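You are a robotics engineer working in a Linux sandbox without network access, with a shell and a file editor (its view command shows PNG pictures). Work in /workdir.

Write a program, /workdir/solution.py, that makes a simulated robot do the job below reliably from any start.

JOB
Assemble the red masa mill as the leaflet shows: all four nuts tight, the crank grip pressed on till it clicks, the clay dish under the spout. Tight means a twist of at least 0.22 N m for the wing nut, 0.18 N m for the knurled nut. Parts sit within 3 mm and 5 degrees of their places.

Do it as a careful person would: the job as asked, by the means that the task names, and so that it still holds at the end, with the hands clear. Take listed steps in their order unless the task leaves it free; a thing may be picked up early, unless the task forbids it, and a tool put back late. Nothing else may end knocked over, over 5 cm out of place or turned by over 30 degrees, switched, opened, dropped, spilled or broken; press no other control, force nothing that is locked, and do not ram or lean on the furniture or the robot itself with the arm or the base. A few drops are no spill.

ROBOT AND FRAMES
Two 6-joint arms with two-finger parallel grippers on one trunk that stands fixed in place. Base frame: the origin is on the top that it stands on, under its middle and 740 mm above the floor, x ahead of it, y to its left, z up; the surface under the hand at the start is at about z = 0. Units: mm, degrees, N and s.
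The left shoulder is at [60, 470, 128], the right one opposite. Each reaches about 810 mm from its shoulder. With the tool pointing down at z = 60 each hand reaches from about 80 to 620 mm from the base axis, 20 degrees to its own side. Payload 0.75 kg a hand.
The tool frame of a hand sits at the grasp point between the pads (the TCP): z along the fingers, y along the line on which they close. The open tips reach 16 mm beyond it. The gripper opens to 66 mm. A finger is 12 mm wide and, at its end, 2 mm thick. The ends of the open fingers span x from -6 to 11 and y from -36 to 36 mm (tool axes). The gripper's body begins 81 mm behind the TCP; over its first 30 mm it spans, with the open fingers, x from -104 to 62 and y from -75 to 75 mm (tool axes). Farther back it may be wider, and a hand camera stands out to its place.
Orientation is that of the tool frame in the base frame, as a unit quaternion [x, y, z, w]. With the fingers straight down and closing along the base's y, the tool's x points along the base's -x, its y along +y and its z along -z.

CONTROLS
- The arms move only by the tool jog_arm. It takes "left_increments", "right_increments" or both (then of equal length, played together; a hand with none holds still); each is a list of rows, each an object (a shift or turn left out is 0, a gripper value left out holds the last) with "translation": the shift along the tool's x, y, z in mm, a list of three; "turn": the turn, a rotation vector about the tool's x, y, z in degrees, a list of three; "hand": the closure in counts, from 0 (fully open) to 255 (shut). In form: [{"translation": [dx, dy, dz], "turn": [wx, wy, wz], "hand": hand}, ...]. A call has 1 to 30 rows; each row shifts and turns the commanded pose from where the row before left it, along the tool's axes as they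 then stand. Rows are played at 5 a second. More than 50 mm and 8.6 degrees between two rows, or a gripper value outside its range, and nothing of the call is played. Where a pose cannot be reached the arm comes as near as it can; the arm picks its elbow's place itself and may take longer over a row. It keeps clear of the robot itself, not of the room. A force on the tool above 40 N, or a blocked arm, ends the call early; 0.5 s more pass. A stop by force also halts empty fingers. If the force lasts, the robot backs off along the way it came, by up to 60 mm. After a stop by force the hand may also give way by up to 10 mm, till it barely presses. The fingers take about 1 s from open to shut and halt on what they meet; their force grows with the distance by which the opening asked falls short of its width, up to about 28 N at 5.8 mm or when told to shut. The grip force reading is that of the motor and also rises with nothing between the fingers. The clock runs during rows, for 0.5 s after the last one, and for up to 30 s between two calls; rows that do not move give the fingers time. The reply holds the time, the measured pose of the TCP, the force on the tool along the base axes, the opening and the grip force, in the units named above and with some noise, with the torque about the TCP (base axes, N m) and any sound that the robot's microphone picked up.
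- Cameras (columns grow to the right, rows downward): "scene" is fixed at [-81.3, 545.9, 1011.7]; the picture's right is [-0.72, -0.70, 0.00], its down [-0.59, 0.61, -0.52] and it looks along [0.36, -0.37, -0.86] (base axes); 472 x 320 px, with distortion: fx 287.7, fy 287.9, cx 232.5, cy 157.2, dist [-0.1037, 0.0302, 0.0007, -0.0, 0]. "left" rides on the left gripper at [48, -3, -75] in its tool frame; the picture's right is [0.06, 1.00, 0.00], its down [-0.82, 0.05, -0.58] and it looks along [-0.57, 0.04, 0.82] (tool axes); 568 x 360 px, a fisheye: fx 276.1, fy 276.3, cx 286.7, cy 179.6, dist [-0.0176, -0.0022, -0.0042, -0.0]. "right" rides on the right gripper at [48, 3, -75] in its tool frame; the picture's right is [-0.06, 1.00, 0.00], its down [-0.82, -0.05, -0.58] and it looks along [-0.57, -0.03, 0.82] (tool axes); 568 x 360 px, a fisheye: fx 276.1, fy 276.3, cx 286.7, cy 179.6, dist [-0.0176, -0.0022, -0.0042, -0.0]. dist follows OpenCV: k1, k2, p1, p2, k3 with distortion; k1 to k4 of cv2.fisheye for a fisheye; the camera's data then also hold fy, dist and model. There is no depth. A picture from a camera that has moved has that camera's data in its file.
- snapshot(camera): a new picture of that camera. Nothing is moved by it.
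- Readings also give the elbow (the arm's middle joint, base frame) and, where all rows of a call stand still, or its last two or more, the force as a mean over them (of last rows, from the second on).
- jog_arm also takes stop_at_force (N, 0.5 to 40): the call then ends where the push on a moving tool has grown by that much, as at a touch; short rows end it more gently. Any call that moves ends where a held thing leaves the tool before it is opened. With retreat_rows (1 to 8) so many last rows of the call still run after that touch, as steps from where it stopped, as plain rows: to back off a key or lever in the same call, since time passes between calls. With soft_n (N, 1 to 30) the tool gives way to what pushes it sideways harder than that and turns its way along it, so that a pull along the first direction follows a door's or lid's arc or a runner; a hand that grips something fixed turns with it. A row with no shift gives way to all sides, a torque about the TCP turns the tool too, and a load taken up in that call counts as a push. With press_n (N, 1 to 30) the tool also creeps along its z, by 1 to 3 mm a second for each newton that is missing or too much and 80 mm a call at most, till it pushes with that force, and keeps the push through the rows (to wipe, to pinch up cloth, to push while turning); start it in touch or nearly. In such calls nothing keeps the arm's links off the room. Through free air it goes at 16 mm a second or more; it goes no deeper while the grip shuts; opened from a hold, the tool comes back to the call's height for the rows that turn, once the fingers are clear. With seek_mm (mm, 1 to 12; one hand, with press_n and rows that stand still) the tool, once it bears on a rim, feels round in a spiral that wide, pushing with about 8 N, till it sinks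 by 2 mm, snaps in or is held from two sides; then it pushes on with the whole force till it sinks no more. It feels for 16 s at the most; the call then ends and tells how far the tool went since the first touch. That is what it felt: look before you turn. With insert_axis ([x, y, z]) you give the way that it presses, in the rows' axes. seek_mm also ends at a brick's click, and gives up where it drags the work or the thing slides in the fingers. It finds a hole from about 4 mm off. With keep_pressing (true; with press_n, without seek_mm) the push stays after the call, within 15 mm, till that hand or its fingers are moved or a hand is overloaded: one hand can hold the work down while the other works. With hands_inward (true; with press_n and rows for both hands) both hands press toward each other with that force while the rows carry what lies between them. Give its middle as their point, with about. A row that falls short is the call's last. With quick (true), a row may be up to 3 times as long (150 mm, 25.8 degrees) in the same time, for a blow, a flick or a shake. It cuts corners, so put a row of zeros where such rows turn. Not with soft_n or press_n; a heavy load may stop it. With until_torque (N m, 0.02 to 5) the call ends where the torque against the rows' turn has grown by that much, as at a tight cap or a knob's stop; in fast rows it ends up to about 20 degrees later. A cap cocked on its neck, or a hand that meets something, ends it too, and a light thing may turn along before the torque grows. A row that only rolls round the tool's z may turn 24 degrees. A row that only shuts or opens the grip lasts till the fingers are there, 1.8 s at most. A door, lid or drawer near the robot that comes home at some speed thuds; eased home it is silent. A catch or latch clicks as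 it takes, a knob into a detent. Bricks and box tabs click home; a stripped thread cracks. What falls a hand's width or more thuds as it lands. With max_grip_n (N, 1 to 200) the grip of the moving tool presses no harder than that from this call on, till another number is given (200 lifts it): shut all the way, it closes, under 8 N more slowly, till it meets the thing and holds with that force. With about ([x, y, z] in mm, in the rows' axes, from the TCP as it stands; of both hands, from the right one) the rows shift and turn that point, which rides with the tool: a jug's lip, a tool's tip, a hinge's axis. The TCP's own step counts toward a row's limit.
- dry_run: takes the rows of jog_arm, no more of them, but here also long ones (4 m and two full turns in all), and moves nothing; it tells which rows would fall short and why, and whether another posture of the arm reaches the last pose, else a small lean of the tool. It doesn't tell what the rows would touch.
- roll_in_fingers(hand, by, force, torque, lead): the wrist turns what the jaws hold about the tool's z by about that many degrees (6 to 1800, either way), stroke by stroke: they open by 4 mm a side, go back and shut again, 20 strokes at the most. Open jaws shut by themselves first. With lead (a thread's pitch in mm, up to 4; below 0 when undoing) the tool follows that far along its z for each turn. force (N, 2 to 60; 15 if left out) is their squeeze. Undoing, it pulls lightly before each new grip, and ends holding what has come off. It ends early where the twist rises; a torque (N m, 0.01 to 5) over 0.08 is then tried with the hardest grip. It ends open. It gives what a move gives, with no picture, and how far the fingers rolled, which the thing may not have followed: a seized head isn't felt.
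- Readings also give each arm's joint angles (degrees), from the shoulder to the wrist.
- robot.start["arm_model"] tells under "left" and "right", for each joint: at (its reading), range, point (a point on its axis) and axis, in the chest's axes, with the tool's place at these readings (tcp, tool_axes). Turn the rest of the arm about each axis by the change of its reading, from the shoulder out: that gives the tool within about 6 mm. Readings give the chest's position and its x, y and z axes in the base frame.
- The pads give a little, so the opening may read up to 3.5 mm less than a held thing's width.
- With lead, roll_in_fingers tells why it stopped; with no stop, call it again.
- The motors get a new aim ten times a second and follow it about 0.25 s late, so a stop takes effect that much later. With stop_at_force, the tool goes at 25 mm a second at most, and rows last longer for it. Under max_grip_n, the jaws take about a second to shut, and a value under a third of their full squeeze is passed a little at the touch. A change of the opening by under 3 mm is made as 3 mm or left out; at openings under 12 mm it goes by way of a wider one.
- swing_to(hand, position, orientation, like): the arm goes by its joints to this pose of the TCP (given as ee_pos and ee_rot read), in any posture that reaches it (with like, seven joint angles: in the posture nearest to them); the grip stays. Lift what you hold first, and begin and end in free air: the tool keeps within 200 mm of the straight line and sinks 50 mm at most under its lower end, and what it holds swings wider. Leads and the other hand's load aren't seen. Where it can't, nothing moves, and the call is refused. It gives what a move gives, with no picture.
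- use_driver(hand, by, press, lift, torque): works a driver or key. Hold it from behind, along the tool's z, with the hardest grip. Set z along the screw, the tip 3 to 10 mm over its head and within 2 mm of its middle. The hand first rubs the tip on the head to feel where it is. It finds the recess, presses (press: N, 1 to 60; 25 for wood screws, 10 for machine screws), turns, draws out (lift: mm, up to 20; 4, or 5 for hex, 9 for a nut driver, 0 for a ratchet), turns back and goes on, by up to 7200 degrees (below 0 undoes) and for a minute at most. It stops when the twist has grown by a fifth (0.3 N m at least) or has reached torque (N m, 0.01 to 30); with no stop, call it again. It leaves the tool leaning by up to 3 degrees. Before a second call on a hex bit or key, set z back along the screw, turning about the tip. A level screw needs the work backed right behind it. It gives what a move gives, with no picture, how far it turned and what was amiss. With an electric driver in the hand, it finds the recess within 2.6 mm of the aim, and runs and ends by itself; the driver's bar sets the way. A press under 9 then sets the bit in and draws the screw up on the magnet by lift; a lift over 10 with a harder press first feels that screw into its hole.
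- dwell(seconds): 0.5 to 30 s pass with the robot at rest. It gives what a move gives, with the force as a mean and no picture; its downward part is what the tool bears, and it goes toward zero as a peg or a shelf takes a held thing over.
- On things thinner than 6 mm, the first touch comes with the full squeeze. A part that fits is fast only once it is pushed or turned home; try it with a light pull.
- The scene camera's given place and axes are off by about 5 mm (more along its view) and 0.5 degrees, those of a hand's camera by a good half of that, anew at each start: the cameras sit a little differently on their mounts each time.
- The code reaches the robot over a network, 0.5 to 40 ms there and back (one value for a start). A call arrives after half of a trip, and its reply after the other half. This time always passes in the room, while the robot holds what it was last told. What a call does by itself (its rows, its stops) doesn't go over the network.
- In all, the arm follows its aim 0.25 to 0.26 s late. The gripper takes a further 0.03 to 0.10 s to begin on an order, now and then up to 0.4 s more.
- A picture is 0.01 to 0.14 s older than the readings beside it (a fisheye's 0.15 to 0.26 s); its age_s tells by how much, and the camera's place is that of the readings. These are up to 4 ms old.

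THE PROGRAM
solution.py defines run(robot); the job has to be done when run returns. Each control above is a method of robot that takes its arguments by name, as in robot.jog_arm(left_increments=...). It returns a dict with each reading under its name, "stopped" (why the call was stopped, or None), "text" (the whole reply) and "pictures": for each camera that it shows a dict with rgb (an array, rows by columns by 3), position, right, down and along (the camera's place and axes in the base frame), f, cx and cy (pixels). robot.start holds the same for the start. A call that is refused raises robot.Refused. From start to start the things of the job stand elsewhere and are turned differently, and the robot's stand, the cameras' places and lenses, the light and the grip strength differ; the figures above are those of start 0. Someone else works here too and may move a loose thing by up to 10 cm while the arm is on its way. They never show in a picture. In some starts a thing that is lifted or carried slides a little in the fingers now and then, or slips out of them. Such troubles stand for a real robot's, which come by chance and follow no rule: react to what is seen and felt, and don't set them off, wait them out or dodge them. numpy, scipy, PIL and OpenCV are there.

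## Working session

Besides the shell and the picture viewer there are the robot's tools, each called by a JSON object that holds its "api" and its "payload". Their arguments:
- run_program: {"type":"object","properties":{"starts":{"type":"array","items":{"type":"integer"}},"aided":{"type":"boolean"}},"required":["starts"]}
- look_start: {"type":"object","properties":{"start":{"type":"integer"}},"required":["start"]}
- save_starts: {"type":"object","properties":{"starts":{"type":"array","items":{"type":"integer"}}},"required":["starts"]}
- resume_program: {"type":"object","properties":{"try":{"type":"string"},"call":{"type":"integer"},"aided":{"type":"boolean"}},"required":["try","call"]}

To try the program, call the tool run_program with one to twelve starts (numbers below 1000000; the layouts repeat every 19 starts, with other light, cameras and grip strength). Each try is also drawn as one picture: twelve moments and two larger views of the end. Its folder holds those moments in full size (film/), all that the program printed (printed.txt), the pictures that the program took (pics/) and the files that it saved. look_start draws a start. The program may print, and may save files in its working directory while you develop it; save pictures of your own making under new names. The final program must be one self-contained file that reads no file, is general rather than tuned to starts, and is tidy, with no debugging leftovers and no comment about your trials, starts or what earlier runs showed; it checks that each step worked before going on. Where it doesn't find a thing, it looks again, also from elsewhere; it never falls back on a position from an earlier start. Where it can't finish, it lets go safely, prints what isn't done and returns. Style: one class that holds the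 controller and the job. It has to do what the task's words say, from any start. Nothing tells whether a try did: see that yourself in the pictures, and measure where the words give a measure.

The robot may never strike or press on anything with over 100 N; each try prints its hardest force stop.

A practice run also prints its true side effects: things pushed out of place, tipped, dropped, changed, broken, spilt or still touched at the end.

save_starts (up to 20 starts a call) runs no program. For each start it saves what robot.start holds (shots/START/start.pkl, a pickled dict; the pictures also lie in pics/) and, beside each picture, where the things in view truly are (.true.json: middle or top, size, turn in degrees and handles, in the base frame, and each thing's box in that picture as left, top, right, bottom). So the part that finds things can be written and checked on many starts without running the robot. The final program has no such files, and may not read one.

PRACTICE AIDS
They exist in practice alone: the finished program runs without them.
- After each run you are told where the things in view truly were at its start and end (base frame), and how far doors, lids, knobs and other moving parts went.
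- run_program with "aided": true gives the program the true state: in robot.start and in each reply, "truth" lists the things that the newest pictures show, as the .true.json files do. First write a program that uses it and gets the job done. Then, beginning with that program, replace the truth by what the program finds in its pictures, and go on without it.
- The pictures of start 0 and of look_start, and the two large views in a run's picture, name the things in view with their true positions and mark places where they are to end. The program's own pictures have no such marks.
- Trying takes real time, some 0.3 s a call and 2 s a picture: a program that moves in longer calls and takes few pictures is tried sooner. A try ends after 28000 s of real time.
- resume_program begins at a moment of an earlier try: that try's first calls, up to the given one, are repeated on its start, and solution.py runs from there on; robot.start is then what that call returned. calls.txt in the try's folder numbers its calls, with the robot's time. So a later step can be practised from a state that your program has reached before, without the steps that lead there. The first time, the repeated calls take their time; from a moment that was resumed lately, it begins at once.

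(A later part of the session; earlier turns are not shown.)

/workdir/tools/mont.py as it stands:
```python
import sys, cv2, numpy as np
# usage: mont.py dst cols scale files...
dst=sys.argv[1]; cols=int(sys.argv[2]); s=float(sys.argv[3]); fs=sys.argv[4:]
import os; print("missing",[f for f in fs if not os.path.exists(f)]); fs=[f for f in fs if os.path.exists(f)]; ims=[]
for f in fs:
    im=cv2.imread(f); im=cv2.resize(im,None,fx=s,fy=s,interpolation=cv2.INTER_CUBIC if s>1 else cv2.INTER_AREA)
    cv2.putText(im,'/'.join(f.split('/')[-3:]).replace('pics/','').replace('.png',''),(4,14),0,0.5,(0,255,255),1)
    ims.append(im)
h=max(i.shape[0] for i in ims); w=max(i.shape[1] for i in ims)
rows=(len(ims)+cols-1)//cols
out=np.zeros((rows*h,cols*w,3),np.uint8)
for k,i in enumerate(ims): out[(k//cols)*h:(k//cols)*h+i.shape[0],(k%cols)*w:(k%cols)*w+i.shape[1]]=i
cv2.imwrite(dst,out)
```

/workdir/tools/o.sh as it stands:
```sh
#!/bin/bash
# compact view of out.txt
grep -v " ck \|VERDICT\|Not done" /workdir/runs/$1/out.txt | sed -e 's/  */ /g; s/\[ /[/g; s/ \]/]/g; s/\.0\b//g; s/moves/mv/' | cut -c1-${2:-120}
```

```bash
cd /workdir; for n in 2 3 4 5 6 7 8 9; do echo "=== $n"; tools/o.sh 059_start$n 130 | grep -E "DROP|lies|RESULT|Trouble|GOT|found" | grep -v "Trouble: dropped\|RESULT ready" | uniq -c | sed 's/^ *1 //; s/^ *//' | head -60; done
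```

```text
=== 2
[55 134s] DROP nylon bush row 10 at [370. 22. 175.]
[57 135s] lies [([326, -104, 13], 71)]
[86 178s] found [332.8 -110.1 9.1] yaw -151.6 tilt 70
[112 253s] GOT nylon bush w 28.6 [0.2 0.6 -0.2 1.3 -0.4 0.] [([200, 179], [23, 47], -152, 0)]
[117 258s] RESULT nylon bush True
[122 270s] found [361.9 -96.4 11.5] yaw 9.5 tilt 86
[149 329s] DROP crank grip row 9 at [396. -32. 215.]
[151 330s] lies []
[181 375s] found [368.7 -43.5 11.6] yaw -54 tilt 86
[203 436s] GOT crank grip w 24.8 [0.7 0.7 -0.4 1.1 0.1 -0.2] []
Trouble: the left hand finds no way out
[223 459s] GOT crank grip w 25 [0.5 0.8 -0.4 0.9 -0.1 0.2] []
[228 464s] RESULT crank grip True
[239 490s] DROP spindle row 22 at [470. -39. 267.]
[241 491s] lies [([614, -8, 7], 90)]
[270 532s] found [527.8 26.4 7.] yaw 73.3 tilt 90.1
4 Trouble: no hand can bring the spindle to its place
[282 558s] RESULT spindle False
[296 579s] DROP knurled nut row 10 at [341. 35. 182.]
[298 580s] lies []
[327 623s] found [156.9 -0.1 -0.4] yaw 0 tilt 0
[336 641s] GOT knurled nut w 25.9 [-0.3 -0.1 2.8 1.2 -1.1 -0.2] []
[341 646s] RESULT knurled nut True
=== 3
[56 135s] DROP hopper row 13 at [464. 222. 173.]
[58 136s] lies [([462, 247, 35], 0)]
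[87 179s] found [457.1 250.6 0.9] yaw -0 tilt 0.1
[97 207s] GOT hopper w 2.4 [1.8 -1.2 1.5 -1.6 2. -0.5] [([466, 248], [20, 99], -81, 3)]
[102 216s] RESULT hopper True
[116 239s] DROP gasket row 11 at [482. 358. 170.]
[118 240s] lies [([464, 400, 19], 14)]
[147 281s] found [458.5 400.2 -0.8] yaw -0 tilt 0.4
[156 301s] GOT gasket w 7.2 [6.2 0.3 4.5 -1. 1.7 0.] [([471, 401], [16, 69], -170, 15)]
[161 307s] RESULT gasket True
[176 335s] DROP washer row 14 at [371. -21. 206.]
[178 336s] lies [([363, -48, 2], 0)]
[207 376s] found [362.2 -45.2 1.2] yaw 0 tilt 0
4 Trouble: no hand can bring the washer to its place
[237 440s] RESULT washer False
[255 485s] DROP crank row 6 at [473. 43. 169.]
[257 486s] lies [([563, -39, 14], 90), ([363, -48, 2], 0)]
4 Trouble: the crank is nowhere to be seen
[369 669s] RESULT crank False
=== 4
[62 144s] DROP bronze bush row 11 at [294. 37. 121.]
[64 146s] lies [([327, 78, 11], 0)]
4 Trouble: the bronze bush is nowhere to be seen
[177 331s] RESULT bronze bush False
[191 359s] DROP wing nut row 15 at [270. -7. 69.]
[193 361s] lies [([187, -24, 10], 0), ([249, -22, 10], 0), ([226, -111, 10], 0)]
[222 404s] found [248.4 -19.5 -0.6] yaw 75.2 tilt 0
[231 423s] GOT wing nut w 13.3 [1. -0.1 0.9 -0.4 0.1 0.3] [([187, -24], [0, 19], -51, 0), ([249, -22], [23, 43], 74, 0)]
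[236 428s] RESULT wing nut True
[246 448s] DROP crank grip row 8 at [372. 32. 254.]
[248 449s] lies []
4 Trouble: the crank grip is nowhere to be seen
[361 634s] RESULT crank grip False
[378 665s] DROP bridge row 12 at [444. 36. 222.]
[380 666s] lies [([466, 27, 14], 174)]
[408 705s] found [467. 32.8 0.3] yaw 55.5 tilt 0.1
4 Trouble: no hand can bring the bridge to its place
[420 720s] RESULT bridge False
=== 5
[57 141s] DROP wing nut row 19 at [349. 13. 131.]
[59 142s] lies [([345, -108, 10], 0), ([264, 77, 7], 90)]
[88 186s] found [278.6 74.9 5.7] yaw -85.4 tilt 90
Trouble: the left fingers closed to 12.6 mm, not to 32 mm
[108 254s] found [357.6 -63.1 6.8] yaw -63.7 tilt 90
Trouble: the wing nut is nowhere to be seen
[186 409s] found [301.8 72.8 0.] yaw 87.8 tilt 0
[218 472s] found [300.2 71.2 0.] yaw 76.8 tilt 0
[251 555s] found [300.2 71.2 0.] yaw 87.8 tilt 0
[281 623s] found [303. 66.1 0.7] yaw 88.5 tilt 0
[313 679s] found [300.2 71.2 0.] yaw 65.8 tilt 0
[320 711s] found [211.2 51.9 5.8] yaw 43.5 tilt 90
[343 764s] found [310.2 268.2 0.] yaw 98.8 tilt 0
[351 779s] found [311.3 268.1 0.3] yaw 107.7 tilt 0
[359 792s] found [310.5 267.4 0.] yaw 98.8 tilt 0
[367 806s] found [311.3 268.1 0.] yaw 98.8 tilt 0
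Trouble: the wing nut does not stay where it is seen
[379 830s] found [310.5 267.4 0.] yaw 98.8 tilt 0
[388 850s] found [311.3 266.6 0.] yaw 98.8 tilt 0
[397 872s] found [310.5 267.4 0.] yaw 98.8 tilt 0
[405 892s] found [312.1 268. 0.] yaw 103.4 tilt 0
[413 906s] found [311.4 268.7 0.] yaw 98.8 tilt 0
[422 927s] found [310.6 268. 0.] yaw 98.8 tilt 0
[430 946s] found [311.4 267.2 0.] yaw 98.8 tilt 0
[439 967s] found [310.6 268. 0.] yaw 98.8 tilt 0
[448 988s] found [312.6 268.1 0.] yaw 102.2 tilt 0
[456 1002s] found [310.3 267.3 0.] yaw 98.8 tilt 0
Trouble: the wing nut does not stay where it is seen
[456 1002s] RESULT wing nut False
[476 1029s] DROP hopper row 12 at [531. 295. 107.]
[478 1030s] lies [([522, 338, 43], 10)]
4 Trouble: the hopper is nowhere to be seen
[591 1236s] RESULT hopper False
5 Trouble: the bronze bush is nowhere to be seen
[739 1498s] RESULT bronze bush False
[754 1532s] DROP spindle row 14 at [329. -362. 244.]
[756 1533s] lies [([329, -277, 7], 90)]
[784 1572s] found [338. -369.5 7.1] yaw -173.9 tilt 90
[807 1617s] GOT spindle w 13.3 [-0.5 -0.3 1.4 0.1 0.2 -1.1] []
[812 1622s] RESULT spindle True
=== 6
[55 136s] DROP washer row 22 at [372. 72. 200.]
[57 137s] lies [([425, 86, 63], 180)]
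2 Trouble: the washer is nowhere to be seen
[141 258s] found [525.2 512.2 0.] yaw 0 tilt 0
2 Trouble: no hand can bring the washer to its place
[145 266s] RESULT washer False
[160 292s] DROP worm row 11 at [348. 29. 155.]
[162 293s] lies []
[191 336s] found [505.4 547.5 16.4] yaw 78 tilt 90
[215 401s] found [342.7 711.7 16.5] yaw 0 tilt 90
4 Trouble: no hand can bring the worm to its place
[227 414s] RESULT worm False
[242 444s] DROP gasket row 23 at [387. 103. 169.]
[244 445s] lies [([395, 149, 73], 65)]
4 Trouble: the gasket is nowhere to be seen
[357 613s] RESULT gasket False
[377 641s] DROP wing nut row 13 at [322. -14. 112.]
[379 642s] lies [([301, 27, 10], 0), ([222, 34, 7], 90), ([295, 76, 10], 0)]
[408 686s] found [298. 75.6 -0.2] yaw 83.1 tilt 0
4 Trouble: no hand can bring the wing nut to its place
[436 739s] RESULT wing nut False
=== 7
[59 137s] DROP nylon bush row 9 at [361. -11. 182.]
[61 139s] lies [([421, -120, 13], 71)]
[90 182s] found [412.5 -130.1 8.2] yaw 121.2 tilt 70.1
[114 241s] found [252.9 -5.7 -0.1] yaw -0 tilt 0
[124 256s] GOT nylon bush w 27.7 [-0.2 0.4 -0.5 1.1 0.7 -0.1] [([251, -3], [22, 47], 48, 0)]
[129 261s] RESULT nylon bush True
[146 290s] DROP crank grip row 11 at [448. -15. 183.]
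[148 291s] lies []
4 Trouble: the crank grip is nowhere to be seen
[261 470s] RESULT crank grip False
[277 502s] DROP spindle row 12 at [362. -261. 83.]
[279 503s] lies [([251, -208, 7], 90)]
[307 543s] found [317.8 -271.9 7.7] yaw -132.2 tilt 89.9
[317 575s] GOT spindle w 13.5 [0.5 -0.3 -0.9 -0.3 -0.5 -0.] []
[322 582s] RESULT spindle True
[335 607s] DROP knurled nut row 9 at [347. 62. 221.]
[337 608s] lies []
[367 653s] found [101. 47.8 13.5] yaw -88.9 tilt 89.9
4 Trouble: no hand can bring the knurled nut to its place
[379 666s] RESULT knurled nut False
=== 8
[59 143s] DROP hopper row 9 at [529. 379. 129.]
[61 144s] lies [([493, 414, 42], 15)]
4 Trouble: the hopper is nowhere to be seen
[174 343s] RESULT hopper False
[188 377s] DROP gasket row 8 at [454. 386. 135.]
[190 378s] lies [([427, 428, 54], 46)]
4 Trouble: the gasket is nowhere to be seen
[303 546s] RESULT gasket False
[318 574s] DROP washer row 8 at [313. -118. 187.]
[320 576s] lies [([290, -143, 2], 0)]
[348 614s] found [289.7 -145.1 0.5] yaw -0 tilt 0
[358 631s] GOT washer w 21.8 [-0.9 2.1 -0. 0.9 -0.9 0.2] [([286, -144], [20, 23], -174, 0)]
[363 636s] RESULT washer True
[399 703s] DROP crank row 9 at [350. 68. 229.]
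[401 704s] lies []
[431 748s] found [162.7 -31.5 0.7] yaw 0.4 tilt 0.1
[456 810s] found [193.4 60.5 -0.1] yaw 21.9 tilt 0
[465 825s] GOT crank w 13.9 [0.3 2.3 0.6 1.6 -2.7 -2.3] [([236, 83], [21, 105], 26, 25)]
[470 833s] RESULT crank True
=== 9
[54 133s] DROP bronze bush row 16 at [367. 81. 104.]
[56 134s] lies [([368, 125, 74], 67)]
4 Trouble: the bronze bush is nowhere to be seen
[169 317s] RESULT bronze bush False
[184 343s] DROP wing nut row 5 at [319. 13. 113.]
[186 344s] lies [([344, 154, 14], 161)]
4 Trouble: the wing nut is nowhere to be seen
[299 520s] RESULT wing nut False
[315 548s] DROP crank grip row 6 at [449. -28. 159.]
[317 549s] lies []
[345 588s] found [503.4 -76.5 11.8] yaw -137 tilt 86
[388 698s] GOT crank grip w 24.1 [-1. 0.4 0.8 0.2 1.4 -0.1] []
[393 703s] RESULT crank grip True
[404 725s] DROP bridge row 11 at [432. 14. 238.]
[406 726s] lies [([468, -25, 7], 0)]
[435 766s] found [469.3 -27.6 0.9] yaw 59.2 tilt 0.1
[472 834s] GOT bridge w 35.7 [1.4 0.3 -1. 1. -0.1 -0.2] [([221, 1], [17, 34], -57, 1)]
[477 839s] RESULT bridge True
```

```bash
cd /workdir; ls runs/059_start0 runs/059_start0/film; ls runs/059_start0/pics | wc -l; ls runs/059_start0/pics | grep scene; tools/o.sh 059_start0 150 | head -30; sed -n 50,62p runs/059_start0/calls.txt
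```

```text
runs/059_start0:
calls.txt
ck_01.pkl
ck_02.pkl
ck_03.pkl
ck_04.pkl
film
film.png
fits
log.txt
moves.pkl
out.txt
pics
printed.txt
solution.py

runs/059_start0/film:
00_0s.png
01_22s.png
02_64s.png
03_115s.png
04_137s.png
05_198s.png
06_247s.png
07_346s.png
08_428s.png
09_524s.png
10_703s.png
11_735s.png
306
000_scene.json
000_scene.png
074_scene.json
074_scene.png
219_scene.json
219_scene.png
280_scene.json
280_scene.png
418_scene.json
418_scene.png
466_scene.json
466_scene.png
[43 82s] RESULT ready True
[43 82s] wing nut [176. 7.] l 3.6 -10@180 -> -10@16 drop 0 
[54 135s] SOUND jog_arm heard: thud ['heard']
[55 136s] DROP wing nut row 21 at [322. 20. 123.]
[57 137s] lies [([246, -22, 10], 0)]
Trouble: dropped
[57 137s] RECOVER {'put_back': False} [(0, 'wing nut'), (65.9, None)]
[61 140s] FIND wing nut
Trouble: the wing nut is nowhere to be seen
[86 181s] RECOVER {'put_back': True} [(65.9, None), (65.9, None)]
[90 189s] FIND wing nut
Trouble: the wing nut is nowhere to be seen
[114 226s] RECOVER {'put_back': False} [(65.9, None), (65.9, None)]
[118 235s] FIND wing nut
Trouble: the wing nut is nowhere to be seen
[142 272s] RECOVER {'put_back': True} [(65.9, None), (65.9, None)]
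[146 279s] FIND wing nut
Trouble: the wing nut is nowhere to be seen
[170 316s] RESULT wing nut False
[170 316s] RECOVER {'giving_up': True} [(65.9, None), (65.9, None)]
[174 323s] hopper [421. 540.] l 0.4 33@120 -> 34@-29 drop 0 
[184 344s] SOUND jog_arm heard: thud ['heard']
[185 345s] DROP hopper row 24 at [457. 153. 168.]
[187 346s] lies [([494, 231, 35], 0)]
Trouble: dropped
[187 346s] RECOVER {'put_back': False} [(0, 'hopper'), (65.9, None)]
[191 349s] FIND hopper
[216 388s] found [491.4 235.8 1.] yaw 0 tilt 0.1
[216 388s] hopper [491. 236.] l 0.7 33@-75 -> 34@-59 drop 0 
[226 412s] GOT hopper w 3.4 [-0.4 -2.1 0.7 -1.5 0.1 -0.3] [([492, 230], [19, 94], 102, 2)]
50 125.6 s jog_arm
51 126.7 s jog_arm
52 128.7 s jog_arm
53 128.7 s snapshot
54 135.1 s jog_arm
55 135.8 s swing_to
56 137.0 s jog_arm
57 137.0 s snapshot
58 137.7 s swing_to
59 138.7 s jog_arm
60 139.5 s swing_to
61 140.2 s jog_arm
62 145.2 s jog_arm
```

```bash
cd /workdir; cat src/c_view.py src/d_arm.py
```

```text
# ----------------------------------------------------------------------------------------------
# Pictures: fitting a shape's edges to those in a hand camera's picture.
# ----------------------------------------------------------------------------------------------

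class Fit:
    """A pose in the camera's frame, what the edges tell about a twist of it, and how well they match."""

    def __init__(self, place, information, pull, support, points):
        self.place, self.information, self.pull, self.support, self.points = place, information, pull, support, points

    def evidence(self, expected):
        """Information and pull on a twist of the expected pose, allowing for edges that are slightly off."""
        middle, size = self.points.mean(0), np.sqrt(self.points.var(0).sum())
        sight = (inverse(self.place)[:3, 3] - middle) * 0.2 / size
        floor = spread(0.15, 0.15, 0.15, *[0.15 / size / DEG] * 3)
        floor[:3, :3] += np.outer(sight, sight)
        about = adjoint(pose(middle))
        soften = np.linalg.inv(np.eye(6) + self.information @ about @ floor @ about.T)
        return soften @ self.information, soften @ (self.information @ to_twist(inverse(expected) @ self.place) + self.pull)


def camera_pose(picture):
    axes = np.array([picture['right'], picture['down'], picture['along']]).T
    return pose(picture['position'], Rotation.from_matrix(axes).as_matrix())


def doubled_edges(dx, dy):
    """From the slopes of three colours: how clear the edge is at each pixel, as a vector at twice its angle."""
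    xx, yy, xy = (cv2.transform(a * b, np.ones((1, 3))) for a, b in ((dx, dx), (dy, dy), (dx, dy)))
    return np.dstack([xx - yy, 2 * xy]) / (xx + yy + 0.05 ** 2)[..., None]


class View:
    """One fisheye picture with its edges, and the arm and joints that it was taken with."""

    def __init__(self, picture, arm, joints):
        self.arm, self.joints = arm, joints
        self.focus = np.array([picture['f'], picture['fy']])
        self.centre = np.array([picture['cx'], picture['cy']])
        self.lens = np.array(picture['dist'], float)
        self.rgb = np.asarray(picture['rgb'])
        self.open = np.zeros(self.rgb.shape[:2], np.uint8)
        cv2.circle(self.open, tuple(int(c) for c in self.centre), 288, 1, -1)
        self.open[:2] = self.open[-2:] = self.open[:, :2] = self.open[:, -2:] = 0

    def image(self):
        return cv2.GaussianBlur(self.rgb.astype(np.float32), (0, 0), 0.7)

    @functools.lru_cache(maxsize=4)
    def slopes(self):
        """The change of each colour along rows and columns, as a share of the brightness there."""
        image = self.image()
        level = cv2.GaussianBlur(image.mean(2), (0, 0), 2)[..., None] + 20
        return [cv2.Scharr(image, -1, *way) / 32 / level for way in ((1, 0), (0, 1))]

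    def eye(self):
        """The camera's pose in the base frame."""
        return self.arm.tool(self.joints) @ self.arm.mount

    def project(self, points):
        off = np.hypot(points[..., 0], points[..., 1]) + 1e-9
        t = np.arctan2(off, points[..., 2])
        bent = t * (1 + t * t * np.polyval(self.lens[::-1], np.minimum(t * t, 1.7)))
        return self.centre + self.focus * points[..., :2] * (bent / off)[..., None]

    def rays(self, pixels):
        flat = (np.atleast_2d(pixels) - self.centre) / self.focus
        t = bent = np.linalg.norm(flat, axis=1) + 1e-9
        for _ in range(5):
            t = bent / (1 + t * t * np.polyval(self.lens[::-1], t * t))
        return np.c_[flat * (np.sin(t) / bent)[:, None], np.cos(t)]

    def spot(self, pixel, height):
        """The point at this height that a pixel shows."""
        eye = self.eye()
        ray = eye[:3, :3] @ self.rays(pixel)[0]
        return eye[:3, 3] + ray * (height - eye[2, 3]) / min(ray[2], -0.05)

    @staticmethod
    def at(image, pixels, mode=cv2.INTER_LINEAR):
        grid = np.asarray(pixels, np.float32)
        if grid.ndim == 3:
            return cv2.remap(image, grid, None, mode)
        if not len(grid):
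            return np.zeros((0,) + image.shape[2:], image.dtype)
        return cv2.remap(image, grid[:, None], None, mode)[:, 0]

    def shows(self, points):
        return (self.at(self.open, self.project(points), cv2.INTER_NEAREST) > 0) & (points[..., 2] > 0)

    def cover(self, points):
        """Leaves out what lies behind a polygon of points in the camera's frame."""
        polygon = np.round(self.project(points)).astype(np.int32)
        cv2.fillPoly(self.open, [polygon], 0)
        cv2.polylines(self.open, [polygon], True, 0, 4)

    def blot(self, points):
        """Leaves out what lies behind a dense cloud of points in the camera's frame."""
        columns, rows = np.round(self.project(points[self.shows(points)])).astype(int).T
        dots = np.zeros_like(self.open)
        dots[rows, columns] = 1
        self.open &= 1 - cv2.erode(cv2.dilate(dots, np.ones((9, 9))), np.ones((7, 7)))

    @functools.lru_cache(maxsize=4)
    def directions(self, blur):
        """Edge strength with its doubled angle as two channels, so that clutter averages out."""
        return cv2.GaussianBlur(doubled_edges(*self.slopes()) * self.open[..., None], (0, 0), blur)

    def visible(self, shape, place, others=()):
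        """The points and tangents of a shape's edges that this picture would show."""
        eye = inverse(place)[:3, 3]
        points, tangents = shape.outline(eye, np.clip(np.linalg.norm(eye) / 110, 0.7, 4.0))
        seen = self.shows(carry(place, points))
        seen[seen] = ~shape.hides(points[seen], eye)
        for other, its_place in others:
            into = inverse(its_place)
            seen[seen] = ~other.hides(carry(into @ place, points[seen]), into[:3, 3])
        return points[seen], tangents[seen]

    def normals(self, points, tangents):
        pixels = self.project(points)
        along = unit(self.project(points + 0.1 * tangents) - pixels)
        return pixels, np.stack([-along[..., 1], along[..., 0]], -1)

    def match(self, points, tangents, reach):
        """For each edge point: pixels to the picture's edge, a weight, and how a twist moves it."""
        pixels, normal = self.normals(points, tangents)
        steps = np.arange(-reach, reach + 0.01, 0.5)
        grid = pixels[:, None] + steps[None, :, None] * normal[:, None]
        x, y = (self.at(slope, grid, cv2.INTER_CUBIC) for slope in self.slopes())
        across = np.linalg.norm(x * normal[:, None, :1] + y * normal[:, None, 1:], axis=2)
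        along = np.linalg.norm(x * normal[:, None, 1:] - y * normal[:, None, :1], axis=2)
        strength = np.maximum(across - along, 0) * self.at(self.open, grid, cv2.INTER_NEAREST)
        strength = (strength ** 2 / (strength ** 2 + 0.04 ** 2))[:, 1:-1]
        strength *= (across[:, 1:-1] >= across[:, :-2]) & (across[:, 1:-1] > across[:, 2:])
        best, each = (strength * np.exp(-2 * (steps[1:-1] / reach) ** 2)).argmax(1), np.arange(len(points))
        before, top, after = (across[each, best + i] for i in range(3))
        weight = strength[each, best]
        gap = (steps[best + 1] + 0.25 * (before - after) / np.minimum(before - 2 * top + after, -1e-9)) * (weight > 0)
        moves = ((self.project(points[:, None] + 0.05 * np.eye(3)) - pixels[:, None]) * normal[:, None]).sum(2) / 0.05
        return gap, weight, np.c_[moves, np.cross(points, moves)]

    def refine(self, points, tangents, place, expected, doubt, reaches):
        """Draws the edges onto the picture's, held back by the expected place and the doubt about it.

        The shape may be a little wider or taller than its model, so its size in the picture counts for less."""
        hold = np.linalg.inv(doubt)
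        for reach in reaches:
            gap, weight, moves = self.match(carry(place, points), tangents @ place[:3, :3].T, reach)
            moves = moves @ adjoint(place)
            trust = weight / (1 + (4 * gap / reach) ** 2) ** 2
            information, pull = moves.T @ (moves * trust[:, None]), moves.T @ (trust * gap)
            step = np.linalg.solve(information + hold, pull - hold @ to_twist(inverse(expected) @ place))
            place = place @ from_twist(step)
        gap = gap - moves @ step
        outward = np.clip((points - points.mean(0)) / (points.std(0) + 0.5), -1.5, 1.5) * moves[:, :3]
        moves = np.c_[moves, outward[:, :2].sum(1), outward[:, 2]]
        trust = trust / (1 + len(points) / 200)
        information, pull = moves.T @ (moves * trust[:, None]), moves.T @ (trust * gap)
        swelling = information[:6, 6:] @ np.linalg.inv(information[6:, 6:] + np.diag((0.15 + points.std(0)[1:] / 200) ** -2))
        return Fit(place, information[:6, :6] - swelling @ information[6:, :6], pull[:6] - swelling @ pull[6:],
                   np.mean(weight * np.exp(-0.5 * (gap / 0.7) ** 2)), points)

    def guesses(self, points, tangents, expected, doubt, keep):
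        """The likeliest of many places drawn within the doubt, and how many pixels they may be off."""
        thin = slice(None, None, max(1, len(points) // 150))
        points, tangents, root = points[thin], tangents[thin], np.linalg.cholesky(doubt)
        pixels, normal = self.normals(carry(expected, points), tangents @ expected[:3, :3].T)
        moves = np.array([self.project(carry(expected @ from_twist(0.01 * twist), points)) - pixels for twist in root.T]) / 0.01
        scatter = np.sqrt((moves ** 2).sum((0, 2)).mean())
        if scatter < 1.5:
            return [], 4
        draws = np.random.default_rng(0).normal(0, 1.3, (int(np.clip(40 * scatter ** 2, 300, 8000)), 6))
        blur = 1.0 if scatter < 8 else 2.0
        field = self.at(self.directions(blur), pixels + np.tensordot(draws, moves, 1))
        doubled = np.c_[normal[:, 0] ** 2 - normal[:, 1] ** 2, 2 * normal[:, 0] * normal[:, 1]]
        score = (field * doubled).sum(2).mean(1) - 0.002 * (draws ** 2).sum(1)
        return [expected @ from_twist(root @ draws[i]) for i in np.argsort(-score)[:keep]], 4 + 2 * blur

    def fit(self, shape, expected, doubt, others=(), keep=4):
        """Finds a shape near its expected place in the camera's frame; None if too little of it shows."""
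        points, tangents = self.visible(shape, expected, others)
        if len(points) < 12:
            return None
        doubt = doubt + spread(0.2, 0.2, 0.2, 0.1, 0.1, 0.1)
        starts, reach = self.guesses(points, tangents, expected, doubt, keep)
        best = max((self.refine(points, tangents, start, expected, doubt, (reach, reach, 4, 4, 3))
                    for start in [expected] + starts), key=lambda fit: fit.support)
        points, tangents = self.visible(shape, best.place, others)
        return self.refine(points, tangents, best.place, expected, doubt, (3, 3, 2.5)) if len(points) >= 12 else None


class Belief:
    """A Kalman filter over attributes of the arms and things: poses, or the six offsets of an arm."""

    def __init__(self, unknowns):
        self.slots = {unknown: slice(6 * i, 6 * i + 6) for i, unknown in enumerate(unknowns)}
        self.covariance = np.zeros((6 * len(unknowns),) * 2)

    def reset(self, unknown, doubt):
        slot = self.slots[unknown]
        self.covariance[slot] = self.covariance[:, slot] = 0
        self.covariance[slot, slot] = doubt

    def loosen(self, unknown, doubt):
        self.covariance[self.slots[unknown], self.slots[unknown]] += doubt

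    def dependence(self, terms):
        matrix = np.zeros((6, len(self.covariance)))
        for unknown, block in terms:
            matrix[:, self.slots[unknown]] += block
        return matrix

    def doubt(self, dependence):
        return dependence @ self.covariance @ dependence.T

    def surprise(self, dependence, information, pull):
        """By how many standard deviations this evidence would move what it is about."""
        doubt = self.doubt(dependence)
        weights = np.linalg.solve(np.eye(6) + information @ doubt, pull)
        return np.sqrt(max(weights @ doubt @ weights, 0))

    def update(self, dependence, information, pull):
        gain = self.covariance @ dependence.T @ np.linalg.inv(np.eye(6) + information @ self.doubt(dependence))
        steps, covariance = gain @ pull, self.covariance - gain @ information @ dependence @ self.covariance
        self.covariance = (covariance + covariance.T) / 2
        for (owner, name), slot in self.slots.items():
            if steps[slot].any():
                value = getattr(owner, name)
                setattr(owner, name, value + steps[slot] if value.ndim == 1 else value @ from_twist(steps[slot]))


# ----------------------------------------------------------------------------------------------
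# One arm: its joints, its errors, its hand and the room that it takes.
# ----------------------------------------------------------------------------------------------

JOINTS = [0, 1, 3, 4, 5, 6]
SAG = np.array([0, 2.8, 1.3, 3.0, 1.8, 0])                     # degrees by which a joint sags for each metre of lever
PLAY = np.array([0.12, 0.32, 0.42, 0.08, 0.2, 0.13])           # degrees by which friction holds an unloaded joint back
STIFFNESS = np.array([2.9, 3.6, 6.0, 1.5, 2.5, 0.28])          # N m for each degree that a joint lags
OPEN = 66.0
PINCH = pose((4.3, 0, 12))                                     # where the fingertips hold, in the tool frame
TIP = np.array([0.0, 0.0, 12.0])                               # the same place on the wrist's axis


def cross(a, b):
    (ax, ay, az), (bx, by, bz) = a.tolist(), b.tolist()
    return np.array([ay * bz - az * by, az * bx - ax * bz, ax * by - ay * bx])


def angle_about(axis, a, b):
    return np.degrees(np.arctan2(axis @ cross(a, b), a @ b - (a @ axis) * (b @ axis)))


def finger_edges(width):
    """The edges of the two fingers that stand out in the hand's own picture."""
    shape = Shape()
    for side in (1, -1):
        inner, outer = (np.array(corners) * (1, side, 1) + (0, side * width / 2, 0) for corners in (
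            [(8.3, 0, 16), (-0.7, -0.1, 16), (-23.2, 6.25, -45.8)], [(9.4, 2.5, 14.9), (17.5, 20.3, -25.8)]))
        shape.path(*inner).path(*outer)
    return shape


def finger_covers(width):
    """For each finger, a polygon that hides what the finger hides from the hand's own camera."""
    corners = np.array([(9.2, 0, 16), (-0.7, 0, 16), (-27, 7.3, -56), (10, 5, -80), (25, 90, -85), (31, 90, -42),
                        (22, 27, -34), (17.5, 20.3, -25.8), (9.2, 2, 16), (9.2, 0, 16)])
    polygon = np.vstack([np.linspace(a, b, 6) for a, b in zip(corners, corners[1:])])
    return [polygon * (1, side, 1) + (0, side * width / 2, 0) for side in (1, -1)]


def loft(*sections):
    """Corners of rectangles (z, least x, most x, least y, most y)."""
    return np.array([(x, y, z) for z, *span in sections for x in span[:2] for y in span[2:]], float)


FINGER = loft((16, -0.7, 9.3, 0, 2), (-26, -16, 21, 4.2, 19), (-50, -25, 28, 6.5, 27), (-81, -20, 20, 9, 27))
PALM = [loft((-81, -18, 20, -75, 75), (-104, -22, 22, -75, 75)),
        loft((-104, -28, 26, -34, 34), (-235, -32, 32, -34, 34)),
        loft((-78, 36, 60, -12, 12), (-104, 20, 62, -14, 14)),
        loft((-96, -105, -103, -23, 23), (-120, -113, -25, -23, 23), (-145, -70, -25, -23, 23))]


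@functools.lru_cache(maxsize=None)
def hand_shape(width):
    shape = Shape()
    for corners in [FINGER * (1, side, 1) + (0, side * width / 2, 0) for side in (1, -1)] + PALM:
        shape.solid(corners)
    return shape


@functools.lru_cache(maxsize=None)
def hand_cloud(width, step):
    points = hand_shape(width).cloud(step)
    return np.vstack([points[points[:, 2] > -83], hand_shape(width).cloud(2 * step)])


class Arm:
    """Kinematics from the robot's arm model, with the joint and camera errors found so far."""

    def __init__(self, side, start):
        model, chest = start['arm_model'][side], np.round(start['chest position'])
        self.side = side
        self.zero = np.array(model['at'])[JOINTS]
        self.limits = np.array(model['range'])[JOINTS]
        self.limits[[0, 2], 1] = 76, 150    # beyond these the robot refuses, to keep the arm off its own body
        self.points = np.array(model['point'])[JOINTS] + chest
        self.axes = unit(np.array(model['axis'])[JOINTS])
        along = self.axes[5] * np.sign(self.axes[5] @ model['tool_axes'][2])
        across = unit(np.cross(along, model['tool_axes'][0]))
        self.rest = pose(model['tcp'] + chest, np.transpose([np.cross(across, along), across, along]))
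        self.shoulder = self.points[1]
        self.offsets, self.bias = np.zeros(6), np.eye(4)
        self.read(start)
        self.aim, self.sag, self.load = self.joints, np.zeros(6), None
        self.given_mount = inverse(self.rest) @ camera_pose(start['pictures'][side])
        self.mount = self.given_mount

    def read(self, reply):
        side = self.side
        self.reading = pose(reply[side + '_ee_pos'], Rotation.from_quat(reply[side + '_ee_rot']).as_matrix())
        self.joints = self.matched(np.array(reply[side + '_joint angles'])[JOINTS], 0.06, self.reading, 0.06)
        self.width = reply[side + '_width']

    def matched(self, joints, joint_error, reading, turn_error):
        """The joints that agree best with both their own rough readings and that of the tool."""
        tool = self.forward(joints)
        moves = adjoint(inverse(tool)) @ self.twists(joints)
        weight = np.linalg.inv(spread(0.1, 0.1, 0.1, turn_error, turn_error, turn_error))
        return joints + np.linalg.solve(moves.T @ weight @ moves + np.eye(6) / joint_error ** 2,
                                        moves.T @ weight @ to_twist(inverse(tool) @ reading))

    def chain(self, joints):
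        frames = [np.eye(4)]
        for point, axis, angle in zip(self.points, self.axes, (joints - self.zero) * DEG):
            turn = rotation(axis * angle)
            frames.append(frames[-1] @ pose(point - turn @ point, turn))
        return frames

    def forward(self, joints):
        return self.chain(joints)[-1] @ self.rest

    def twists(self, joints):
        """Columns: the twist of the tool in the base frame for a degree of each joint."""
        columns = []
        for frame, point, axis in zip(self.chain(joints), self.points, self.axes):
            axis = frame[:3, :3] @ axis
            columns.append([*cross(carry(frame, point), axis), *axis])
        return np.transpose(columns) * DEG

    def solve(self, target):
        """The joints for a tool pose, with the elbow up; None where the wrist is out of reach."""
        axes, upper, fore = self.axes, self.points[2] - self.shoulder, self.points[4] - self.points[2]
        wrist = carry(target @ inverse(self.rest), self.points[4]) - self.shoulder
        bend = (wrist @ wrist - upper @ upper - fore @ fore) / (2 * np.linalg.norm(upper) * np.linalg.norm(fore))
        if abs(bend) >= 1:
            return None
        turns = np.zeros(6)
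        turns[2] = np.degrees(np.arccos(bend)) - angle_about(axes[2], upper, fore)
        turns[0] = angle_about(axes[0], upper + fore, wrist)
        waist, elbow = rotation(axes[0] * turns[0] * DEG), rotation(axes[2] * turns[2] * DEG)
        turns[1] = angle_about(axes[1], upper + elbow @ fore, waist.T @ wrist)
        hand = (waist @ rotation(axes[1] * turns[1] * DEG) @ elbow).T @ target[:3, :3]
        pitch = np.degrees(np.arccos(np.clip(unit(fore) @ hand[:, 2], -1, 1)))
        turns[4] = pitch - angle_about(axes[4], fore, self.rest[:3, 2])
        pitched = rotation(axes[4] * turns[4] * DEG) @ self.rest[:3, :3]
        turns[3] = angle_about(axes[3], pitched[:, 2], hand[:, 2])
        turns[5] = angle_about(axes[5], self.rest[:3, 0], self.rest[:3, :3] @ pitched.T
                               @ rotation(-axes[3] * turns[3] * DEG) @ hand[:, 0])
        return wrap(self.zero + turns)

    def tool(self, joints=None):
        """Where the tool truly is at these joint readings."""
        return self.forward((self.joints if joints is None else joints) + self.offsets) @ self.bias

    def joints_for(self, tool, margin=2.0):
        """The joint readings at which the tool is truly at this pose; None unless well within reach."""
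        joints = self.solve(tool @ inverse(self.bias))
        if joints is None:
            return None
        joints = joints - self.offsets
        inside = (joints > self.limits[:, 0] + margin) & (joints < self.limits[:, 1] - margin)
        return joints if inside.all() and joints[2] > 18 + margin and joints[4] > 10 + margin else None

    def levers(self, joints, points):
        """Rows: how far a degree of each joint moves a point."""
        twists = self.twists(joints).T
        return twists[:, :3] + np.cross(twists[:, 3:], points)

    def lags(self, joints):
        """By how many degrees each joint sags, and by how many friction holds it back."""
        tool = self.forward(joints)
        wrist = carry(tool @ inverse(self.rest), self.points[4])
        levers = self.levers(joints, [wrist] * 3 + [tool[:3, 3]] * 3)[:, 2] / DEG / 1000
        return SAG * levers + self.sag, PLAY + (0, 1.6, 0, 0, 0, 0) * abs(levers)

    def lead_for(self, force, point):
        """By how much the aims have to lead the joints to push with a force at a point."""
        return self.levers(self.joints, point) @ force / DEG / 1000 / STIFFNESS

    def links(self, joints):
        """Points along the middle of the forearm and the upper arm."""
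        frames = self.chain(joints + self.offsets)
        elbow, wrist = carry(frames[2], self.points[2]), carry(frames[4], self.points[4])
        return np.vstack([np.linspace(wrist, elbow, 16), np.linspace(elbow, self.shoulder, 16)])

    def cloud(self, joints):
        """Points on and around the whole arm."""
        ball = unit(list(itertools.product((-1, 0, 1), repeat=3)))
        links = np.vstack([self.links(joints), np.linspace(self.shoulder, self.shoulder * (1, 1, 0), 6)])
        hand = carry(self.tool(joints), hand_cloud(round(self.width), 10))
        return np.vstack([(hand[:, None] + 14 * ball[::2]).reshape(-1, 3), (links[:, None] + 50 * ball).reshape(-1, 3)])
```

```bash
cd /workdir; ls runs/059_start0/pics/*.png | sed -n 25,42p | xargs -n1 basename | tr '\n' ' '; echo; ls runs/059_start4/pics/*.png | xargs -n1 basename | grep -A12 scene | tr '\n' ' '; echo;  ls runs/059_start7/pics/*.png | xargs -n1 basename | grep -A12 scene | tr '\n' ' '
```

```text
074_scene.png 082_right.png 084_right.png 087_right.png 089_right.png 091_right.png 096_left.png 098_left.png 101_left.png 103_left.png 105_left.png 107_left.png 115_right.png 118_right.png 120_right.png 122_right.png 124_right.png 128_left.png 
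000_scene.png 006_right.png 009_right.png 011_right.png 014_right.png 016_right.png 020_left.png 023_left.png 025_left.png 028_left.png 030_left.png 033_left.png 036_left.png -- 081_scene.png 089_right.png 091_right.png 093_right.png 095_right.png 098_right.png 102_left.png 105_left.png 107_left.png 109_left.png 111_left.png 114_left.png 122_right.png -- 225_scene.png 232_right.png 234_right.png 236_right.png 239_right.png 241_right.png 245_left.png 247_left.png 249_left.png 251_left.png 254_left.png 256_left.png 259_left.png -- 284_scene.png 291_right.png 293_right.png 295_right.png 297_right.png 299_right.png 304_left.png 306_left.png 308_left.png 310_left.png 312_left.png 314_left.png 322_right.png -- 423_scene.png 430_right.png 432_right.png 434_right.png 436_right.png 438_right.png 441_left.png 443_left.png 445_left.png 447_left.png 450_left.png 452_left.png 469_left.png -- 471_scene.png 
000_scene.png 006_right.png 009_right.png 011_right.png 014_right.png 016_right.png 020_left.png 023_left.png 025_left.png 028_left.png 030_left.png 033_left.png 036_left.png -- 078_scene.png 086_right.png 088_right.png 090_right.png 093_right.png 095_right.png 100_left.png 102_left.png 104_left.png 107_left.png 109_left.png 111_left.png 116_right.png -- 176_scene.png 183_right.png 185_right.png 187_right.png 190_right.png 192_right.png 196_left.png 198_left.png 200_left.png 203_left.png 205_left.png 207_left.png 215_right.png -- 316_scene.png 323_right.png 325_right.png 327_right.png 329_right.png 331_right.png 334_left.png 337_left.png 339_left.png 341_left.png 343_left.png 345_left.png 350_right.png -- 377_scene.png 385_right.png 387_right.png 389_right.png 391_right.png 393_right.png 397_left.png 400_left.png 402_left.png 404_left.png 406_left.png 408_left.png 425_left.png -- 427_scene.png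 
```

```bash
cd /workdir; R=runs/059_start0/pics; python3 tools/mont.py v/m.png 3 1 $R/082_right.png $R/084_right.png $R/087_right.png $R/103_left.png $R/105_left.png $R/107_left.png; R=runs/059_start4/pics; python3 tools/mont.py v/m2.png 3 1 $R/284_scene.png $R/291_right.png $R/293_right.png $R/295_right.png $R/312_left.png $R/314_left.png
```

```text
missing []
missing []
```

View /workdir/v/m.png

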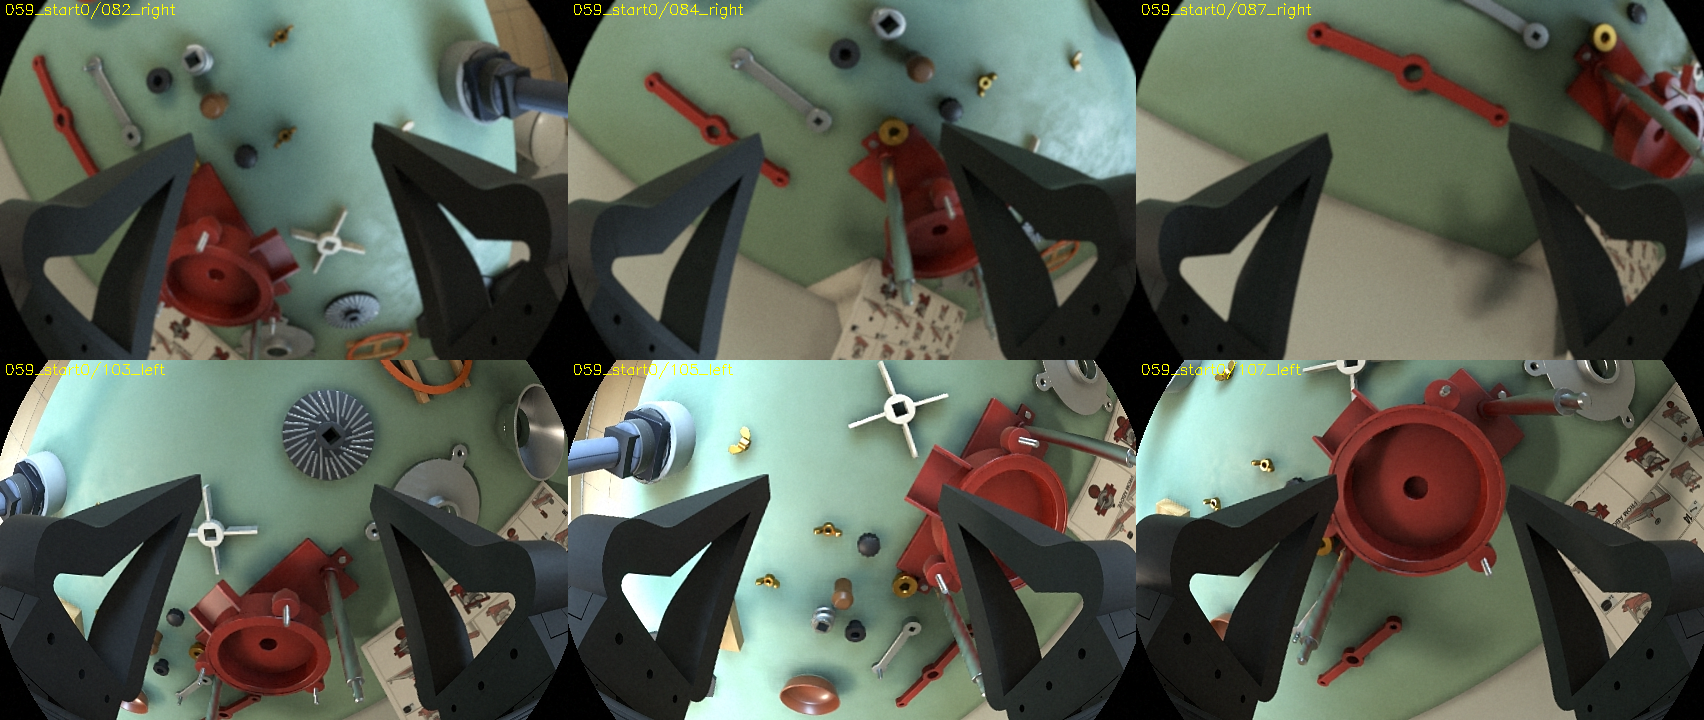

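View /workdir/v/m2.png

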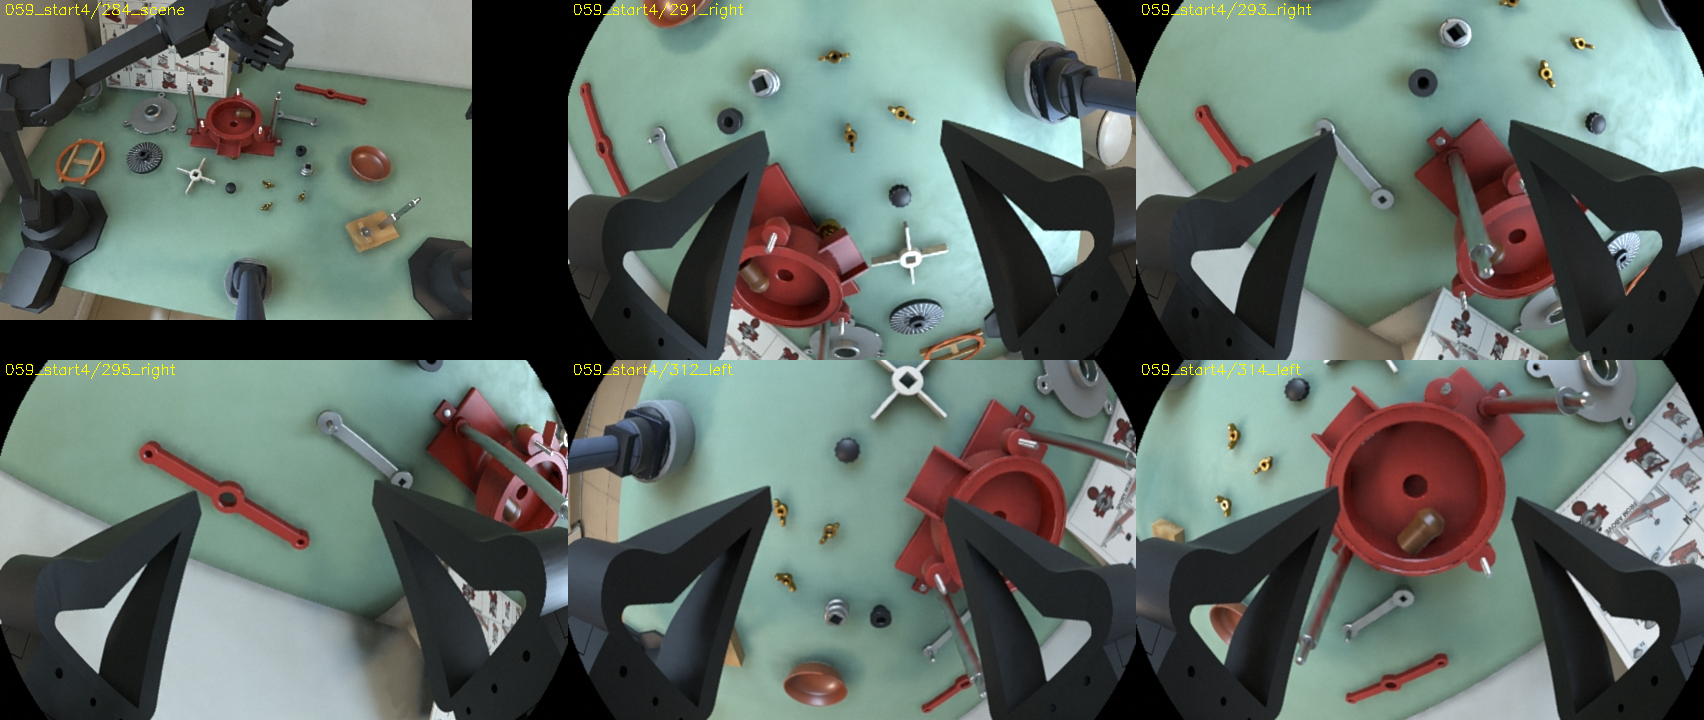

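```bash
cd /workdir; grep -H "left the tool\|thud" runs/05[1-8]*/out.txt runs/04*/printed.txt runs/03*/printed.txt runs/02*/printed.txt 2>/dev/null | cut -c1-200 | head -30; tools/o.sh 059_start1 140 | sed -n '/DROP wing nut/,$p'; ls runs/059_start1/fits | tail -22 | tr '\n' ' '
```

```text
runs/051_start3/out.txt:Trouble: the left arm stopped: stopped in row 8 (left hand): the held thing left the tool; the commanded pose is now the measured one
runs/058_start14/out.txt:[708 1264s] SOUND jog_arm heard: thud ['heard']
runs/058_start14/out.txt:Trouble: the left arm stopped: stopped in row 15 (left hand): the held thing left the tool; the commanded pose is now the measured one
runs/058_start15/out.txt:[107 220s] SOUND jog_arm heard: thud ['heard']
runs/058_start15/out.txt:Trouble: the left arm stopped: stopped in row 28 (left hand): the held thing left the tool; the commanded pose is now the measured one
runs/058_start15/out.txt:[147 285s] SOUND jog_arm heard: thud ['heard']
runs/058_start15/out.txt:Trouble: the left arm stopped: stopped in row 13 (left hand): the held thing left the tool; the commanded pose is now the measured one
runs/058_start24/out.txt:[361 598s] SOUND jog_arm heard: thud ['heard']
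runs/031_start4/printed.txt:[10 526s] stopped in row 4 (left hand): the held thing left the tool; the commanded pose is now the measured one
runs/033_start4/printed.txt:[29 618s] stopped in row 1 (left hand): the held thing left the tool; the commanded pose is now the measured one
runs/035_start4/printed.txt:[92 587s] stopped in row 4 (left hand): the held thing left the tool; the commanded pose is now the measured one
runs/035_start4/printed.txt:[152 717s] stopped in row 10 (left hand): the held thing left the tool; the commanded pose is now the measured one
[254 466s] DROP wing nut row 12 at [317. 2. 132.]
[256 468s] lies [([175, 27, 10], 0), ([268, 18, 7], 90), ([253, -128, 10], 0)]
Trouble: dropped
[256 468s] RECOVER {'put_back': False} [(0, 'wing nut'), (66, None)]
[260 471s] FIND wing nut
[285 510s] found [270.7 20.2 7.8] yaw -86.9 tilt 90
[285 510s] wing nut [271. 20.] l 31.8 0@-177 -> 0@30 drop 0 stage [191. 235.] tilt 90>90
Trouble: the left fingers closed to 21.4 mm, not to 32 mm
[291 538s] RECOVER {'put_back': True} [(21.4, None), (66, None)]
[296 543s] wing nut [273. 18.] l 45.2 0@-177 -> 0@60 drop 0 stage [195. 231.] tilt 90>90
Trouble: the left fingers closed to 21.7 mm, not to 32 mm
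[302 560s] RECOVER {'put_back': False} [(21.7, None), (66, None)]
[307 564s] knurled nut [284. 23.] l 4.7 10@45 -> 10@-75 drop 0 stage [259. -60.] tilt 0>0
[311 577s] FIND knurled nut
[316 587s] found [286.9 39.5 -0.4] yaw 0 tilt 0
[316 587s] knurled nut [287. 39.] l 5.3 20@45 -> 20@-75 drop 0 stage [259. -60.] tilt 0>0
Trouble: no hand can bring the wing nut to its place
[331 616s] RECOVER {'put_back': True} [(33.8, None), (66, None)]
Trouble: no hand can bring the wing nut to its place
[335 620s] RESULT wing nut False
[335 620s] RECOVER {'giving_up': True} [(43.8, None), (66, None)]
0172_gasket.jpg 0183_gasket.jpg 0197_gasket.jpg 0201_gasket.jpg 0208_gasket.jpg 0220_gasket.jpg 0231_gasket.jpg 0237_gasket.jpg 0239_gasket.jpg 0245_wing_nut.jpg 0252_wing_nut.jpg 0263_wing_nut.jpg 0283_wing_nut.jpg 0285_wing_nut.jpg 0288_wing_nut.jpg 0299_wing_nut.jpg 0311_knurled_nut.jpg 0314_knurled_nut.jpg 0316_knurled_nut.jpg 0319_knurled_nut.jpg 0325_knurled_nut.jpg 0328_knurled_nut.jpg 
```

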